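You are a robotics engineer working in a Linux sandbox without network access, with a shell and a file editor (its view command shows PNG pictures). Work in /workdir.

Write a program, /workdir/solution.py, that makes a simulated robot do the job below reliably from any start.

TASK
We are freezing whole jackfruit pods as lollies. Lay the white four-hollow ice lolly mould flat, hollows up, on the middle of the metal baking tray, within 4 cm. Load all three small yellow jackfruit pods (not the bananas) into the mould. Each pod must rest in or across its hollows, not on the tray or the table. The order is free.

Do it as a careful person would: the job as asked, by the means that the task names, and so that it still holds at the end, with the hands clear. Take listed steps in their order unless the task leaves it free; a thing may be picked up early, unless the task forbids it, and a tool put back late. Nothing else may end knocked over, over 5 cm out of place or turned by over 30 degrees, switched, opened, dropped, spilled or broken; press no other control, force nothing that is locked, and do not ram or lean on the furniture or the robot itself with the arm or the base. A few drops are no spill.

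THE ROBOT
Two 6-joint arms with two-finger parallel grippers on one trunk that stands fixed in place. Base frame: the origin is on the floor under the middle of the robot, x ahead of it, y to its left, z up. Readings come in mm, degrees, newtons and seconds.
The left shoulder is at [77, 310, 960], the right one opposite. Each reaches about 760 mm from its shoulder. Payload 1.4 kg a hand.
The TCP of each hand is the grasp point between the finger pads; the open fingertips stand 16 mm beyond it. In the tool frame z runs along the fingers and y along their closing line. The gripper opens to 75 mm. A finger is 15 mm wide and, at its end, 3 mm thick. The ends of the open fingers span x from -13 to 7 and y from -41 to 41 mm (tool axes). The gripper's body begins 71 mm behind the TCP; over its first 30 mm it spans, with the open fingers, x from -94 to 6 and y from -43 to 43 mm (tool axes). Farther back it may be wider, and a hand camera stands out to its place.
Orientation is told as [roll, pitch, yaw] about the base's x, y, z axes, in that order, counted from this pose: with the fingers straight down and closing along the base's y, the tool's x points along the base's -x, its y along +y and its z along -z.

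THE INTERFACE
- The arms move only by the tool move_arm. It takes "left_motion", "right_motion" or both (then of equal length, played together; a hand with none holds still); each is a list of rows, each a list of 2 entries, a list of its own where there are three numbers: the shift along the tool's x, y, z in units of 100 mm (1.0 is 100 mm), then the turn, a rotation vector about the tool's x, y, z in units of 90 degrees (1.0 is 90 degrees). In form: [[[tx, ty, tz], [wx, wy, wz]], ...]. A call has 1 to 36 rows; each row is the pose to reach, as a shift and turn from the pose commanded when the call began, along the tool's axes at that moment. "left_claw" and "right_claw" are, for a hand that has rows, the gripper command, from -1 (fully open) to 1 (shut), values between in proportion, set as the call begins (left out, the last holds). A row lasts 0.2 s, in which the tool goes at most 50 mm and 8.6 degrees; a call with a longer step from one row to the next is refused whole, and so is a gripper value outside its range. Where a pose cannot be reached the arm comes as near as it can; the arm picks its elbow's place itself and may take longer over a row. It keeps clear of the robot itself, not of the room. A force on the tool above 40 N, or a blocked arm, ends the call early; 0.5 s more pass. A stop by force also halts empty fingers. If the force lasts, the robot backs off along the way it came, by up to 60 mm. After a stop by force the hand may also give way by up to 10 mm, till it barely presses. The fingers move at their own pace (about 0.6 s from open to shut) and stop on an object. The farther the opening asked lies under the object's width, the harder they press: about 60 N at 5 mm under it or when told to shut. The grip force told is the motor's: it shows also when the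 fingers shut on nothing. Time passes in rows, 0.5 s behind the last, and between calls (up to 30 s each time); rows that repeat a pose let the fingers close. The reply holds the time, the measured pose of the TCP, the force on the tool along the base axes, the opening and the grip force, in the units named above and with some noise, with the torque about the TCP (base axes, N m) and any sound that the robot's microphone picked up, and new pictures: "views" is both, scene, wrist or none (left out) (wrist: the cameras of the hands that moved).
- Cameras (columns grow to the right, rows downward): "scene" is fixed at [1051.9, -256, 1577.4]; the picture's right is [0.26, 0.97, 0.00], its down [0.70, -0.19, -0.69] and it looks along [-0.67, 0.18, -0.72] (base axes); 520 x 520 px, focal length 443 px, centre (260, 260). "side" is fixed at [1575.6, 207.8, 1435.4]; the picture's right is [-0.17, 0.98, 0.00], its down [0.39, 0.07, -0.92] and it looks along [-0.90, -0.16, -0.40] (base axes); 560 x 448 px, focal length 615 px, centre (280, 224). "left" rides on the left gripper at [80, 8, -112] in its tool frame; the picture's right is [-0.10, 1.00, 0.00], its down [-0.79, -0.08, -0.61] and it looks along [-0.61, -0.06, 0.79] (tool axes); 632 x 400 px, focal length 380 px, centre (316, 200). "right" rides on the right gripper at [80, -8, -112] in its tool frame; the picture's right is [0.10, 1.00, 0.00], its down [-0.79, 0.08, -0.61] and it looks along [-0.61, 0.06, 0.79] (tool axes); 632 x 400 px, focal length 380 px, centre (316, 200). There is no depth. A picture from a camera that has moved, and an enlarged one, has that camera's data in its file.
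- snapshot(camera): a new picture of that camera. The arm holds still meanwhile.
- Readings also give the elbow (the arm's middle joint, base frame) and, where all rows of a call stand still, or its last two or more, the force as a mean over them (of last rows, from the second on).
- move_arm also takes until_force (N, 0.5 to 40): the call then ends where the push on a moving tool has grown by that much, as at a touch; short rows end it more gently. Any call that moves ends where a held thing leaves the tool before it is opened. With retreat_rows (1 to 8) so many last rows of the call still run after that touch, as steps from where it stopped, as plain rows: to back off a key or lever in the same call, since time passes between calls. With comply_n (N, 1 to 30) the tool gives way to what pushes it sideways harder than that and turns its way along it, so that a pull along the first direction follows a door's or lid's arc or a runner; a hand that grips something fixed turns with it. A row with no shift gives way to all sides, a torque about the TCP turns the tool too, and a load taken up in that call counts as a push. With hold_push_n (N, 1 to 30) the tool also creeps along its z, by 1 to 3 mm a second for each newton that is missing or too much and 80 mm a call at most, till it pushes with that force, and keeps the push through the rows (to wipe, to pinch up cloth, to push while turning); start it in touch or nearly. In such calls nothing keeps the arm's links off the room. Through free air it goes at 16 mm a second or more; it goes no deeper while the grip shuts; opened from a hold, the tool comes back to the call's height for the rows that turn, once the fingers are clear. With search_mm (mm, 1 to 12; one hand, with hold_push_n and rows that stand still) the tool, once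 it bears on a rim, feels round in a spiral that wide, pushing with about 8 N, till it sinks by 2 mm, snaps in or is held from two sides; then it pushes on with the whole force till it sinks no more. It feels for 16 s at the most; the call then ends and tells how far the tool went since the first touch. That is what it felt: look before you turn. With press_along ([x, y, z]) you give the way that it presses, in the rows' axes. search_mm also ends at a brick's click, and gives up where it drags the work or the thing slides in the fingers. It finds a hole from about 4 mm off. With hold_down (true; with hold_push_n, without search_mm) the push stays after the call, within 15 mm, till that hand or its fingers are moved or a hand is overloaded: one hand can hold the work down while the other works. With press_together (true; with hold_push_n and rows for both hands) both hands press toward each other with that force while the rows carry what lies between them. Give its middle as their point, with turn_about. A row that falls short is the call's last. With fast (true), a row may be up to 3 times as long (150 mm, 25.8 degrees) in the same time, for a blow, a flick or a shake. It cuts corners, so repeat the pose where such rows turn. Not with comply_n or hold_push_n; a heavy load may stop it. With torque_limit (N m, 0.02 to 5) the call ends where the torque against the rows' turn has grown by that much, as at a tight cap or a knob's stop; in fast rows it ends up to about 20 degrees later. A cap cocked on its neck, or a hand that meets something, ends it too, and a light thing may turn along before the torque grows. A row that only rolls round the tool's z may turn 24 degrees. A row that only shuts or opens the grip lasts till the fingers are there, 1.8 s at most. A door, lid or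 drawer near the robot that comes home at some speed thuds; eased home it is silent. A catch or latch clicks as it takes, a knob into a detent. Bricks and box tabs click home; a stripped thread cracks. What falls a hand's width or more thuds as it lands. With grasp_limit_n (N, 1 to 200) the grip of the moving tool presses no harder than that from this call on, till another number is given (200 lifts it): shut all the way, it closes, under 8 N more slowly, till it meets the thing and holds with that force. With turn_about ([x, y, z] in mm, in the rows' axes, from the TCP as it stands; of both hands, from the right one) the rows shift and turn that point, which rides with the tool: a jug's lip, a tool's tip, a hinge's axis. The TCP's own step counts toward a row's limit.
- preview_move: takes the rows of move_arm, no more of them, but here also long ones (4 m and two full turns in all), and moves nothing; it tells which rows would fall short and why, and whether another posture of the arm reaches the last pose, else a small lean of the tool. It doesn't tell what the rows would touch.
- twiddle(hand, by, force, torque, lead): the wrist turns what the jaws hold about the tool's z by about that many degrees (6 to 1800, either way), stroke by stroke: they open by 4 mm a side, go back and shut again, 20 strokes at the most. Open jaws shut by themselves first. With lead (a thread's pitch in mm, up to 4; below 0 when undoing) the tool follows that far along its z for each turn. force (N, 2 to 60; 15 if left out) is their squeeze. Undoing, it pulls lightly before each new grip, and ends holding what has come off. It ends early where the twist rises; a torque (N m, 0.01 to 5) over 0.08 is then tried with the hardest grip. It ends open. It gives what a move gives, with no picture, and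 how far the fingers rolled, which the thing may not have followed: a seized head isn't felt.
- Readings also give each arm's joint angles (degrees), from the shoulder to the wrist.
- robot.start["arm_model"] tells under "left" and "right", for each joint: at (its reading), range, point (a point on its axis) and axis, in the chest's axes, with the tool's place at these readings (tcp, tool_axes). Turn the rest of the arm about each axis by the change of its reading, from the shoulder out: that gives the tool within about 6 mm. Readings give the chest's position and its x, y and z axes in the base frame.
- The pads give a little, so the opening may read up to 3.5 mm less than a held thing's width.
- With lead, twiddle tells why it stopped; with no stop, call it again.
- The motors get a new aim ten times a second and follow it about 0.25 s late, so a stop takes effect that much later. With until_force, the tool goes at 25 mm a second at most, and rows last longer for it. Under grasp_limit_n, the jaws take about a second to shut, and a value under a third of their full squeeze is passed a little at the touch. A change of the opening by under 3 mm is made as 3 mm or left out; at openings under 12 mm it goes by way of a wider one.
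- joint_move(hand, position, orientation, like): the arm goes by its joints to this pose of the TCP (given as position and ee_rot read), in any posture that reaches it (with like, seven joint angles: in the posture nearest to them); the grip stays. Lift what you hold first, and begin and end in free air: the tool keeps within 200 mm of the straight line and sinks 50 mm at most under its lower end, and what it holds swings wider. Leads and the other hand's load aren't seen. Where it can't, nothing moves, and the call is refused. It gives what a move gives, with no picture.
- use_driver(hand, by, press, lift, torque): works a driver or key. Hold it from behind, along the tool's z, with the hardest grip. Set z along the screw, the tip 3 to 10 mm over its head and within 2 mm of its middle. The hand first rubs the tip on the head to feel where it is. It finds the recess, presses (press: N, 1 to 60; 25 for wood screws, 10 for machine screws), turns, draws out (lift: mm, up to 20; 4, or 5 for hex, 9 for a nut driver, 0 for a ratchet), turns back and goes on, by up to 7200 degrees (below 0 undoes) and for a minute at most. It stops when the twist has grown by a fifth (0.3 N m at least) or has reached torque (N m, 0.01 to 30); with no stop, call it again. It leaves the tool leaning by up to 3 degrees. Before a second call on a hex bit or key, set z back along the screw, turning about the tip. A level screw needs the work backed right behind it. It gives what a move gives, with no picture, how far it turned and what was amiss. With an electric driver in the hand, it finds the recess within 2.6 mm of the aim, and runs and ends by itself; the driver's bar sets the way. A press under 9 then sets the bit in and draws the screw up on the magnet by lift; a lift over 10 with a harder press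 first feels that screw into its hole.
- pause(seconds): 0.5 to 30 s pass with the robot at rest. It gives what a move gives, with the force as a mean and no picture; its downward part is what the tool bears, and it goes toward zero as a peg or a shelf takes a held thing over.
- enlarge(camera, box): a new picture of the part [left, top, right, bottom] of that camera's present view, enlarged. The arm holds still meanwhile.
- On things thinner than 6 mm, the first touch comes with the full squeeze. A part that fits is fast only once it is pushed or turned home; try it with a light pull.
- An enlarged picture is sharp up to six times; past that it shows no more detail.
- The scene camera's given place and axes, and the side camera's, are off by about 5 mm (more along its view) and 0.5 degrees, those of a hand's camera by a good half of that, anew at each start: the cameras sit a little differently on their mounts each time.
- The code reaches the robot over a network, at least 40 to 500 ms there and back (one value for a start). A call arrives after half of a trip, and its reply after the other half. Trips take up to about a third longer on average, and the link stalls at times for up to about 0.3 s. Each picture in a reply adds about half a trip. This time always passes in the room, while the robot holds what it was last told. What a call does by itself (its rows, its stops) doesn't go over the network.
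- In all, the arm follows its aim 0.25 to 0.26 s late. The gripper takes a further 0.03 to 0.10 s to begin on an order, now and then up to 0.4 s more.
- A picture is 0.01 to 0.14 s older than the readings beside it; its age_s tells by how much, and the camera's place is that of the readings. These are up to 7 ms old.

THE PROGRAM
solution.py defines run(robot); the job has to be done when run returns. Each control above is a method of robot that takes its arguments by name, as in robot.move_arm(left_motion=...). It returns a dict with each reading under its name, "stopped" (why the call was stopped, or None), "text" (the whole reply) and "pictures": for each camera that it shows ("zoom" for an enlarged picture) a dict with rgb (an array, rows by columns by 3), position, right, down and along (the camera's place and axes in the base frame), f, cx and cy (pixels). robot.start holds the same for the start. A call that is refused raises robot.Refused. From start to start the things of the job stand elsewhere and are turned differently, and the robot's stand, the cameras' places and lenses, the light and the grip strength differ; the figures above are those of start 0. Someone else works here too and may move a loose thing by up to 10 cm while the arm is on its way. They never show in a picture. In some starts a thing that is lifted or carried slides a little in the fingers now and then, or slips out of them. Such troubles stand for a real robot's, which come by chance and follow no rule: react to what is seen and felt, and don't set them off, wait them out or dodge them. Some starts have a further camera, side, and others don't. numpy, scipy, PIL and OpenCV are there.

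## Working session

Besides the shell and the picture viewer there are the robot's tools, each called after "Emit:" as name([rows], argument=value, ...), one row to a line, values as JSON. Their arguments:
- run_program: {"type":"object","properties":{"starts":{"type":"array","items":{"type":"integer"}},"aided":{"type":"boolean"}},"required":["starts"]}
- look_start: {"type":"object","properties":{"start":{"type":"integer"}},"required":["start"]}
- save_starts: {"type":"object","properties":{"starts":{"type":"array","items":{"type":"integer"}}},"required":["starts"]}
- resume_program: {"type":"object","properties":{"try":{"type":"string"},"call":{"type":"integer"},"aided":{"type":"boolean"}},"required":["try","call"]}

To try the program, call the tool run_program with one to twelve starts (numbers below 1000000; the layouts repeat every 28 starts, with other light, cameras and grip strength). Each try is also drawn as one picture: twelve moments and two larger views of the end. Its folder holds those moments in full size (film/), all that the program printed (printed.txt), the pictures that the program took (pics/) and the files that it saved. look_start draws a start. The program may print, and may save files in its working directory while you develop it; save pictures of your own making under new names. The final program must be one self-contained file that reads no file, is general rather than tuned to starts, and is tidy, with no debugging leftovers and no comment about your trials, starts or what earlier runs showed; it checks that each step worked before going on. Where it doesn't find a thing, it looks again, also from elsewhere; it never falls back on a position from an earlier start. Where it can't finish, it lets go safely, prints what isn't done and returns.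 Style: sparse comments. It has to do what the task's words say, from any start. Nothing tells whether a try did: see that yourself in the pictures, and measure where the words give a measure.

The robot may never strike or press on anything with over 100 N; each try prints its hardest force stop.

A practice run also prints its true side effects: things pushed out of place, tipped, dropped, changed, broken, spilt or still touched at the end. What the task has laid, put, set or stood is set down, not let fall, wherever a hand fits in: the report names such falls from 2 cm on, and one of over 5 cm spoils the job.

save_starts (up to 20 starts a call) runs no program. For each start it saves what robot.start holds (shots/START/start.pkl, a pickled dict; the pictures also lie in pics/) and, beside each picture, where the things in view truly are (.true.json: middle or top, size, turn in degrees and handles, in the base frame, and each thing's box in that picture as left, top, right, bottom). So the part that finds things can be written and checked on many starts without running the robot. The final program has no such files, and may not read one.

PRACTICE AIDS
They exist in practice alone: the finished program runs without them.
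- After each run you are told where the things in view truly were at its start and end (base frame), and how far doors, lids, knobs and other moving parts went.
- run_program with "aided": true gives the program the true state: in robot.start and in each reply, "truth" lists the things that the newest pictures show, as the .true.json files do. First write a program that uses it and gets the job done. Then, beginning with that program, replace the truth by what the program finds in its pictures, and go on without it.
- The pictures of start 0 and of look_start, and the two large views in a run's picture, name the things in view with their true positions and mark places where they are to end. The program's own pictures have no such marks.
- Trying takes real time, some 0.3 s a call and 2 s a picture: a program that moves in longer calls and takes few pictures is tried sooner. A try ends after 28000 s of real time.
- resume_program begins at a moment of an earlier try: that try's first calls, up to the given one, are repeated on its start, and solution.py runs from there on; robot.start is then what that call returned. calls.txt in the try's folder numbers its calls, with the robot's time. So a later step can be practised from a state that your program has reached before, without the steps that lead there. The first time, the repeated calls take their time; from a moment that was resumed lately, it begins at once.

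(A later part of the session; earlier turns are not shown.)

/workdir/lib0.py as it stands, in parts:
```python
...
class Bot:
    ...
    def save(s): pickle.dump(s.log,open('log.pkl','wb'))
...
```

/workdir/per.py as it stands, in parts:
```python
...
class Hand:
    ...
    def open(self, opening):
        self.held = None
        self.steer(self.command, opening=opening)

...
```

Emit:
run_program(starts=[412,414,418,421,422,424,426,427,439,454,470,482])

```text
start 412: the program ran to its end; ended at 262 s after 177 calls; force stops 0; side effects: none; picture: runs/027_start412/film.png
truly, at the start (base frame, mm): ice lolly mould middle [501.0, 300.0, 813.0], turned -90.0 degrees; tray top [480.0, -50.0, 804.0], turned -90.0 degrees; jackfruit pod middle [389.0, -287.0, 810.0], turned 0.0 degrees; jackfruit pod middle [368.0, 211.0, 810.0], turned -90.0 degrees; jackfruit pod middle [409.0, -380.0, 811.0], turned 0.0 degrees; baking tray middle [480.0, -50.0, 809.0], turned -90.0 degrees; linen drawer middle [557.0, -245.0, 698.0], slid to 0.0 (shut 0.0, open 340.0); cutlery drawer middle [557.0, 345.0, 698.0], slid to 0.0 (shut 0.0, open 340.0); lolly stick middle [664.0, -335.0, 821.0], turned -87.0 degrees
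truly, at the end (base frame, mm): ice lolly mould middle [487.0, -51.0, 817.0], turned -91.0 degrees; tray top [480.0, -50.0, 804.0], turned -90.0 degrees; jackfruit pod middle [508.0, -81.0, 816.0], turned 4.0 degrees; jackfruit pod middle [504.0, 39.0, 815.0], turned -169.0 degrees; jackfruit pod middle [505.0, -144.0, 816.0], turned -9.0 degrees; lolly stick middle [664.0, -335.0, 821.0], turned -87.0 degrees
truly, parts that move: linen drawer slides from 0 (shut) to 340 (open) mm: 0 at the start, 0 to 0 on the way, 0 at the end; cutlery drawer slides from 0 (shut) to 340 (open) mm: 0 at the start, 0 to 0 on the way, 0 at the end; dial turns from 0 (shut) to 355 (open) degrees: 0 at the start, 0 to 0 on the way, 0 at the end
Done: the mould is on the tray with all three pods in it.

start 414: the program ran to its end; ended at 283 s after 182 calls; force stops 0; side effects: none; picture: runs/027_start414/film.png
truly, at the start (base frame, mm): ice lolly mould middle [601.0, 200.0, 813.0], turned -90.0 degrees; tray top [580.0, -150.0, 804.0], turned -90.0 degrees; jackfruit pod middle [489.0, -387.0, 810.0], turned 0.0 degrees; jackfruit pod middle [468.0, 111.0, 810.0], turned -90.0 degrees; jackfruit pod middle [509.0, -480.0, 811.0], turned 0.0 degrees; baking tray middle [580.0, -150.0, 809.0], turned -90.0 degrees
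truly, at the end (base frame, mm): ice lolly mould middle [584.0, -152.0, 817.0], turned -90.0 degrees; tray top [580.0, -150.0, 804.0], turned -90.0 degrees; jackfruit pod middle [606.0, -181.0, 816.0], turned 4.0 degrees; jackfruit pod middle [596.0, -123.0, 815.0], turned -169.0 degrees; jackfruit pod middle [604.0, -244.0, 816.0], turned -9.0 degrees
truly, parts that move: cutlery drawer slides from 0 (shut) to 340 (open) mm: 0 at the start, 0 to 0 on the way, 0 at the end; dial turns from 0 (shut) to 355 (open) degrees: 0 at the start, 0 to 0 on the way, 0 at the end; linen drawer slides from 0 (shut) to 340 (open) mm: 0 at the start, 0 to 0 on the way, 0 at the end
Starting afresh: the mould is not where it was
Done: the mould is on the tray with all three pods in it.

start 418: the program ran to its end; ended at 261 s after 158 calls; force stops 0; side effects: none; picture: runs/027_start418/film.png
truly, at the start (base frame, mm): ice lolly mould middle [501.0, 350.0, 813.0], turned -90.0 degrees; tray top [480.0, 0.0, 804.0], turned -90.0 degrees; jackfruit pod middle [389.0, -237.0, 810.0], turned 0.0 degrees; jackfruit pod middle [368.0, 261.0, 810.0], turned -90.0 degrees; jackfruit pod middle [409.0, -330.0, 811.0], turned 0.0 degrees; baking tray middle [480.0, 0.0, 809.0], turned -90.0 degrees; linen drawer middle [557.0, -195.0, 698.0], slid to 0.0 (shut 0.0, open 340.0); cutlery drawer middle [557.0, 395.0, 698.0], slid to 0.0 (shut 0.0, open 340.0)
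truly, at the end (base frame, mm): ice lolly mould middle [478.0, 2.0, 817.0], turned -91.0 degrees; tray top [480.0, 0.0, 804.0], turned -90.0 degrees; jackfruit pod middle [499.0, -28.0, 816.0], turned 7.0 degrees; jackfruit pod middle [495.0, 91.0, 815.0], turned -171.0 degrees; jackfruit pod middle [497.0, -91.0, 816.0], turned -13.0 degrees
truly, parts that move: linen drawer slides from 0 (shut) to 340 (open) mm: 0 at the start, 0 to 0 on the way, 0 at the end; cutlery drawer slides from 0 (shut) to 340 (open) mm: 0 at the start, 0 to 0 on the way, 0 at the end; dial turns from 0 (shut) to 355 (open) degrees: 0 at the start, 0 to 0 on the way, 0 at the end
Done: the mould is on the tray with all three pods in it.

start 421: the program ran to its end; ended at 217 s after 163 calls; force stops 0; side effects: jackfruit pod was let fall 2 cm into its place; picture: runs/027_start421/film.png
truly, at the start (base frame, mm): ice lolly mould middle [551.0, 400.0, 813.0], turned -90.0 degrees; tray top [530.0, 50.0, 804.0], turned -90.0 degrees; jackfruit pod middle [439.0, -187.0, 810.0], turned 0.0 degrees; jackfruit pod middle [418.0, 311.0, 810.0], turned -90.0 degrees; jackfruit pod middle [459.0, -280.0, 811.0], turned 0.0 degrees; baking tray middle [530.0, 50.0, 809.0], turned -90.0 degrees
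truly, at the end (base frame, mm): ice lolly mould middle [532.0, 48.0, 817.0], turned -90.0 degrees; tray top [530.0, 50.0, 804.0], turned -90.0 degrees; jackfruit pod middle [555.0, 20.0, 817.0], turned 6.0 degrees; jackfruit pod middle [547.0, 77.0, 815.0], turned -168.0 degrees; jackfruit pod middle [555.0, -45.0, 816.0], turned -15.0 degrees
truly, parts that move: cutlery drawer slides from 0 (shut) to 340 (open) mm: 0 at the start, 0 to 0 on the way, 0 at the end; dial turns from 0 (shut) to 355 (open) degrees: 0 at the start, 0 to 0 on the way, 0 at the end; linen drawer slides from 0 (shut) to 340 (open) mm: 0 at the start, 0 to 0 on the way, 0 at the end
Done: the mould is on the tray with all three pods in it.

start 422: the program ran to its end; ended at 251 s after 174 calls; force stops 0; side effects: none; picture: runs/027_start422/film.png
truly, at the start (base frame, mm): ice lolly mould middle [601.0, 300.0, 813.0], turned -90.0 degrees; tray top [580.0, -50.0, 804.0], turned -90.0 degrees; jackfruit pod middle [489.0, -287.0, 810.0], turned 0.0 degrees; jackfruit pod middle [468.0, 211.0, 810.0], turned -90.0 degrees; jackfruit pod middle [509.0, -380.0, 811.0], turned 0.0 degrees; baking tray middle [580.0, -50.0, 809.0], turned -90.0 degrees
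truly, at the end (base frame, mm): ice lolly mould middle [585.0, -48.0, 817.0], turned -90.0 degrees; tray top [580.0, -50.0, 804.0], turned -90.0 degrees; jackfruit pod middle [607.0, -78.0, 816.0], turned 4.0 degrees; jackfruit pod middle [602.0, 42.0, 815.0], turned -169.0 degrees; jackfruit pod middle [609.0, -141.0, 816.0], turned -10.0 degrees
truly, parts that move: cutlery drawer slides from 0 (shut) to 340 (open) mm: 0 at the start, 0 to 0 on the way, 0 at the end; dial turns from 0 (shut) to 355 (open) degrees: 0 at the start, 0 to 0 on the way, 0 at the end; linen drawer slides from 0 (shut) to 340 (open) mm: 0 at the start, 0 to 0 on the way, 0 at the end
Done: the mould is on the tray with all three pods in it.

start 424: the program ran to its end; ended at 249 s after 184 calls; force stops 0; side effects: none; picture: runs/027_start424/film.png
truly, at the start (base frame, mm): ice lolly mould middle [601.0, 250.0, 813.0], turned -90.0 degrees; tray top [580.0, -100.0, 804.0], turned -90.0 degrees; jackfruit pod middle [489.0, -337.0, 810.0], turned 0.0 degrees; jackfruit pod middle [468.0, 161.0, 810.0], turned -90.0 degrees; jackfruit pod middle [509.0, -430.0, 811.0], turned 0.0 degrees; baking tray middle [580.0, -100.0, 809.0], turned -90.0 degrees
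truly, at the end (base frame, mm): ice lolly mould middle [586.0, -100.0, 817.0], turned -90.0 degrees; tray top [580.0, -100.0, 804.0], turned -90.0 degrees; jackfruit pod middle [606.0, -129.0, 816.0], turned 10.0 degrees; jackfruit pod middle [589.0, -72.0, 821.0], turned -173.0 degrees; jackfruit pod middle [607.0, -193.0, 816.0], turned -12.0 degrees
truly, parts that move: cutlery drawer slides from 0 (shut) to 340 (open) mm: 0 at the start, 0 to 0 on the way, 0 at the end; dial turns from 0 (shut) to 355 (open) degrees: 0 at the start, 0 to 0 on the way, 0 at the end; linen drawer slides from 0 (shut) to 340 (open) mm: 0 at the start, 0 to 0 on the way, 0 at the end
Done: the mould is on the tray with all three pods in it.

start 426: the program ran to its end; ended at 350 s after 226 calls; force stops 0; side effects: none; picture: runs/027_start426/film.png
truly, at the start (base frame, mm): ice lolly mould middle [651.0, 200.0, 813.0], turned -90.0 degrees; tray top [630.0, -150.0, 804.0], turned -90.0 degrees; jackfruit pod middle [539.0, -387.0, 810.0], turned 0.0 degrees; jackfruit pod middle [518.0, 111.0, 810.0], turned -90.0 degrees; jackfruit pod middle [559.0, -480.0, 811.0], turned 0.0 degrees; baking tray middle [630.0, -150.0, 809.0], turned -90.0 degrees
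truly, at the end (base frame, mm): ice lolly mould middle [632.0, -151.0, 817.0], turned -89.0 degrees; tray top [630.0, -151.0, 804.0], turned -90.0 degrees; jackfruit pod middle [656.0, -180.0, 816.0], turned 13.0 degrees; jackfruit pod middle [643.0, -124.0, 815.0], turned -156.0 degrees; jackfruit pod middle [656.0, -244.0, 816.0], turned -11.0 degrees
truly, parts that move: cutlery drawer slides from 0 (shut) to 340 (open) mm: 0 at the start, 0 to 0 on the way, 0 at the end; dial turns from 0 (shut) to 355 (open) degrees: 0 at the start, 0 to 0 on the way, 0 at the end; linen drawer slides from 0 (shut) to 340 (open) mm: 0 at the start, 0 to 0 on the way, 0 at the end
Starting afresh: the mould is not where it was
Done: the mould is on the tray with all three pods in it.

start 427: the program ran to its end; ended at 264 s after 168 calls; force stops 0; side effects: none; picture: runs/027_start427/film.png
truly, at the start (base frame, mm): ice lolly mould middle [501.0, 250.0, 813.0], turned -90.0 degrees; tray top [480.0, -100.0, 804.0], turned -90.0 degrees; jackfruit pod middle [389.0, -337.0, 810.0], turned 0.0 degrees; jackfruit pod middle [368.0, 161.0, 810.0], turned -90.0 degrees; jackfruit pod middle [409.0, -430.0, 811.0], turned 0.0 degrees; baking tray middle [480.0, -100.0, 809.0], turned -90.0 degrees; linen drawer middle [557.0, -295.0, 698.0], slid to 0.0 (shut 0.0, open 340.0); dial middle [670.0, 470.0, 848.0], turned to 0.0 degrees (shut 0.0, open 355.0); kitchen timer middle [670.0, 470.0, 817.0], turned -102.0 degrees; cutlery drawer middle [557.0, 295.0, 698.0], slid to 0.0 (shut 0.0, open 340.0); banana middle [650.0, 630.0, 819.0], turned -78.0 degrees
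truly, at the end (base frame, mm): ice lolly mould middle [480.0, -100.0, 817.0], turned -91.0 degrees; tray top [480.0, -100.0, 804.0], turned -90.0 degrees; jackfruit pod middle [499.0, -129.0, 816.0], turned 8.0 degrees; jackfruit pod middle [488.0, -71.0, 815.0], turned -167.0 degrees; jackfruit pod middle [497.0, -192.0, 816.0], turned -10.0 degrees; dial middle [670.0, 470.0, 848.0], turned to 0.0 degrees (shut 0.0, open 355.0); lolly stick middle [664.0, -385.0, 821.0], turned -87.0 degrees; linen drawer middle [557.0, -295.0, 698.0], slid to 0.0 (shut 0.0, open 340.0); kitchen timer middle [670.0, 470.0, 817.0], turned -102.0 degrees; baking tray middle [480.0, -100.0, 809.0], turned -90.0 degrees; lolly stick middle [684.0, -385.0, 821.0], turned -92.0 degrees
truly, parts that move: linen drawer slides from 0 (shut) to 340 (open) mm: 0 at the start, 0 to 0 on the way, 0 at the end; dial turns from 0 (shut) to 355 (open) degrees: 0 at the start, 0 to 0 on the way, 0 at the end; cutlery drawer slides from 0 (shut) to 340 (open) mm: 0 at the start, 0 to 0 on the way, 0 at the end
Done: the mould is on the tray with all three pods in it.

start 439: the program ran to its end; ended at 247 s after 169 calls; force stops 0; side effects: jackfruit pod was let fall 2 cm into its place; picture: runs/027_start439/film.png
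truly, at the start (base frame, mm): ice lolly mould middle [651.0, 350.0, 813.0], turned -90.0 degrees; tray top [630.0, 0.0, 804.0], turned -90.0 degrees; jackfruit pod middle [539.0, -237.0, 810.0], turned 0.0 degrees; jackfruit pod middle [518.0, 261.0, 810.0], turned -90.0 degrees; jackfruit pod middle [559.0, -330.0, 811.0], turned 0.0 degrees; baking tray middle [630.0, 0.0, 809.0], turned -90.0 degrees
truly, at the end (base frame, mm): ice lolly mould middle [628.0, -6.0, 817.0], turned -94.0 degrees; tray top [630.0, 0.0, 804.0], turned -90.0 degrees; jackfruit pod middle [644.0, -98.0, 816.0], turned 0.0 degrees; jackfruit pod middle [643.0, 82.0, 815.0], turned 175.0 degrees; jackfruit pod middle [647.0, -38.0, 816.0], turned -6.0 degrees
truly, parts that move: cutlery drawer slides from 0 (shut) to 340 (open) mm: 0 at the start, 0 to 0 on the way, 0 at the end; dial turns from 0 (shut) to 355 (open) degrees: 0 at the start, 0 to 0 on the way, 0 at the end; linen drawer slides from 0 (shut) to 340 (open) mm: 0 at the start, 0 to 0 on the way, 0 at the end
Done: the mould is on the tray with all three pods in it.

start 454: the program ran to its end; ended at 283 s after 201 calls; force stops 0; side effects: none; picture: runs/027_start454/film.png
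truly, at the start (base frame, mm): ice lolly mould middle [651.0, 200.0, 813.0], turned -90.0 degrees; tray top [630.0, -150.0, 804.0], turned -90.0 degrees; jackfruit pod middle [539.0, -387.0, 810.0], turned 0.0 degrees; jackfruit pod middle [518.0, 111.0, 810.0], turned -90.0 degrees; jackfruit pod middle [559.0, -480.0, 811.0], turned 0.0 degrees; baking tray middle [630.0, -150.0, 809.0], turned -90.0 degrees
truly, at the end (base frame, mm): ice lolly mould middle [631.0, -152.0, 817.0], turned -89.0 degrees; tray top [630.0, -150.0, 804.0], turned -90.0 degrees; jackfruit pod middle [652.0, -181.0, 816.0], turned 11.0 degrees; jackfruit pod middle [637.0, -124.0, 815.0], turned -172.0 degrees; jackfruit pod middle [653.0, -244.0, 816.0], turned -11.0 degrees
truly, parts that move: cutlery drawer slides from 0 (shut) to 340 (open) mm: 0 at the start, 0 to 0 on the way, 0 at the end; dial turns from 0 (shut) to 355 (open) degrees: 0 at the start, 0 to 0 on the way, 0 at the end; linen drawer slides from 0 (shut) to 340 (open) mm: 0 at the start, 0 to 0 on the way, 0 at the end
Done: the mould is on the tray with all three pods in it.

start 470: the program ran to its end; ended at 261 s after 168 calls; force stops 0; side effects: none; picture: runs/027_start470/film.png
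truly, at the start (base frame, mm): ice lolly mould middle [601.0, 200.0, 813.0], turned -90.0 degrees; tray top [580.0, -150.0, 804.0], turned -90.0 degrees; jackfruit pod middle [489.0, -387.0, 810.0], turned 0.0 degrees; jackfruit pod middle [468.0, 111.0, 810.0], turned -90.0 degrees; jackfruit pod middle [509.0, -480.0, 811.0], turned 0.0 degrees; baking tray middle [580.0, -150.0, 809.0], turned -90.0 degrees
truly, at the end (base frame, mm): ice lolly mould middle [582.0, -154.0, 817.0], turned -90.0 degrees; tray top [580.0, -150.0, 804.0], turned -90.0 degrees; jackfruit pod middle [603.0, -182.0, 816.0], turned 12.0 degrees; jackfruit pod middle [591.0, -125.0, 815.0], turned -169.0 degrees; jackfruit pod middle [603.0, -246.0, 816.0], turned -9.0 degrees
truly, parts that move: cutlery drawer slides from 0 (shut) to 340 (open) mm: 0 at the start, 0 to 0 on the way, 0 at the end; dial turns from 0 (shut) to 355 (open) degrees: 0 at the start, 0 to 0 on the way, 0 at the end; linen drawer slides from 0 (shut) to 340 (open) mm: 0 at the start, 0 to 0 on the way, 0 at the end
Done: the mould is on the tray with all three pods in it.

start 482: the program ran to its end; ended at 337 s after 226 calls; force stops 0; side effects: none; picture: runs/027_start482/film.png
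truly, at the start (base frame, mm): ice lolly mould middle [651.0, 200.0, 813.0], turned -90.0 degrees; tray top [630.0, -150.0, 804.0], turned -90.0 degrees; jackfruit pod middle [539.0, -387.0, 810.0], turned 0.0 degrees; jackfruit pod middle [518.0, 111.0, 810.0], turned -90.0 degrees; jackfruit pod middle [559.0, -480.0, 811.0], turned 0.0 degrees; baking tray middle [630.0, -150.0, 809.0], turned -90.0 degrees
truly, at the end (base frame, mm): ice lolly mould middle [634.0, -157.0, 817.0], turned -90.0 degrees; tray top [630.0, -150.0, 804.0], turned -90.0 degrees; jackfruit pod middle [657.0, -186.0, 816.0], turned 6.0 degrees; jackfruit pod middle [646.0, -131.0, 815.0], turned -157.0 degrees; jackfruit pod middle [655.0, -250.0, 816.0], turned -14.0 degrees
truly, parts that move: cutlery drawer slides from 0 (shut) to 340 (open) mm: 0 at the start, 0 to 0 on the way, 0 at the end; dial turns from 0 (shut) to 355 (open) degrees: 0 at the start, 0 to 0 on the way, 0 at the end; linen drawer slides from 0 (shut) to 340 (open) mm: 0 at the start, 0 to 0 on the way, 0 at the end
Starting afresh: the mould is not where it was
Starting afresh: the left hand lost what it held
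Done: the mould is on the tray with all three pods in it.
```

View /workdir/runs/027_start482/film.png

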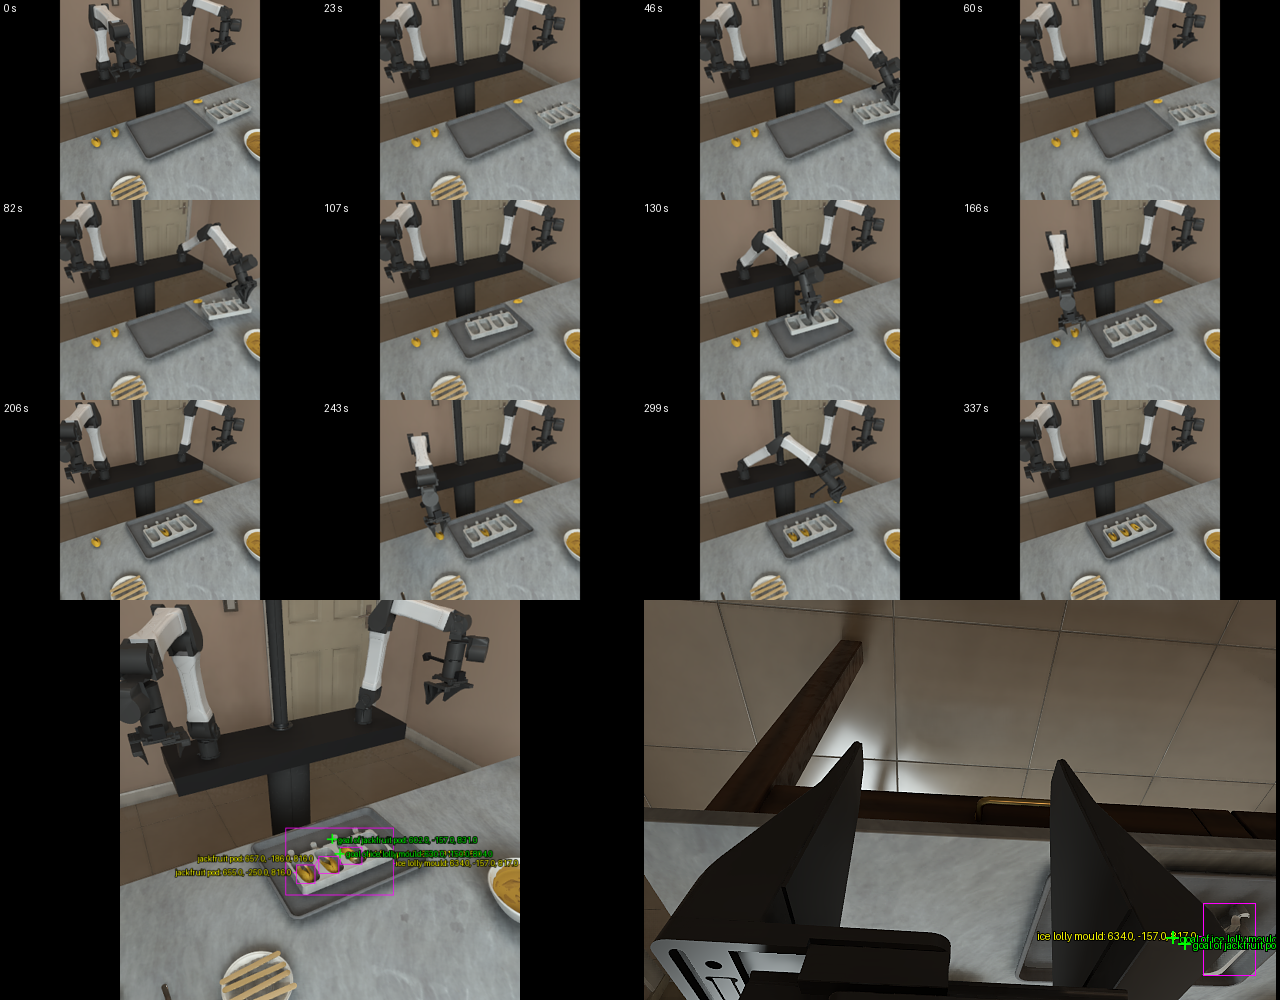

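```bash
cd /workdir && cmp solution.py per.py && cmp solution.py runs/027_start482/solution.py && echo same && grep -cE 'pickle|truth|footer' solution.py; cat runs/02[67]_start*/printed.txt | sort | uniq -c; python - <<'EOF'
import glob
from PIL import Image
fs=sorted(glob.glob('/workdir/runs/027_start*/pics'))
im=Image.new('RGB',(6*230,2*230))
for k,d in enumerate(fs):
    f=sorted(glob.glob(d+'/*zoom.png'))[-1]; a=Image.open(f); a.thumbnail((230,230)); im.paste(a,(k%6*230,k//6*230))
im.save('/workdir/m.png')
EOF
```

```text
same
0
     24 Done: the mould is on the tray with all three pods in it.
      1 Starting afresh: the left hand lost what it held
      3 Starting afresh: the mould is not where it was
      1 Starting afresh: the pod is not where it was
      1 Starting afresh: the right hand lost what it held
```

View /workdir/m.png

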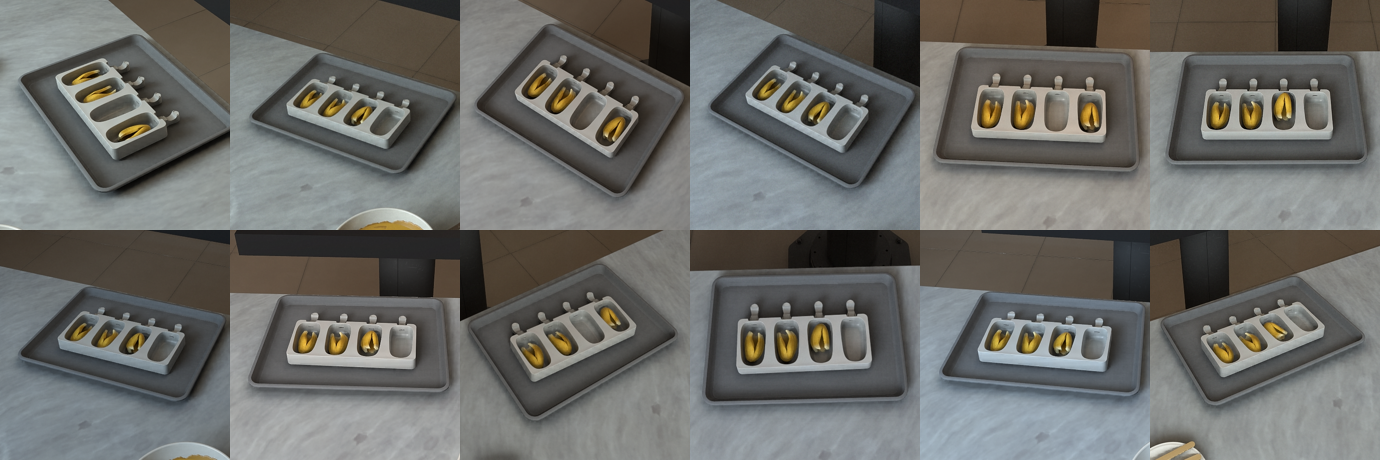

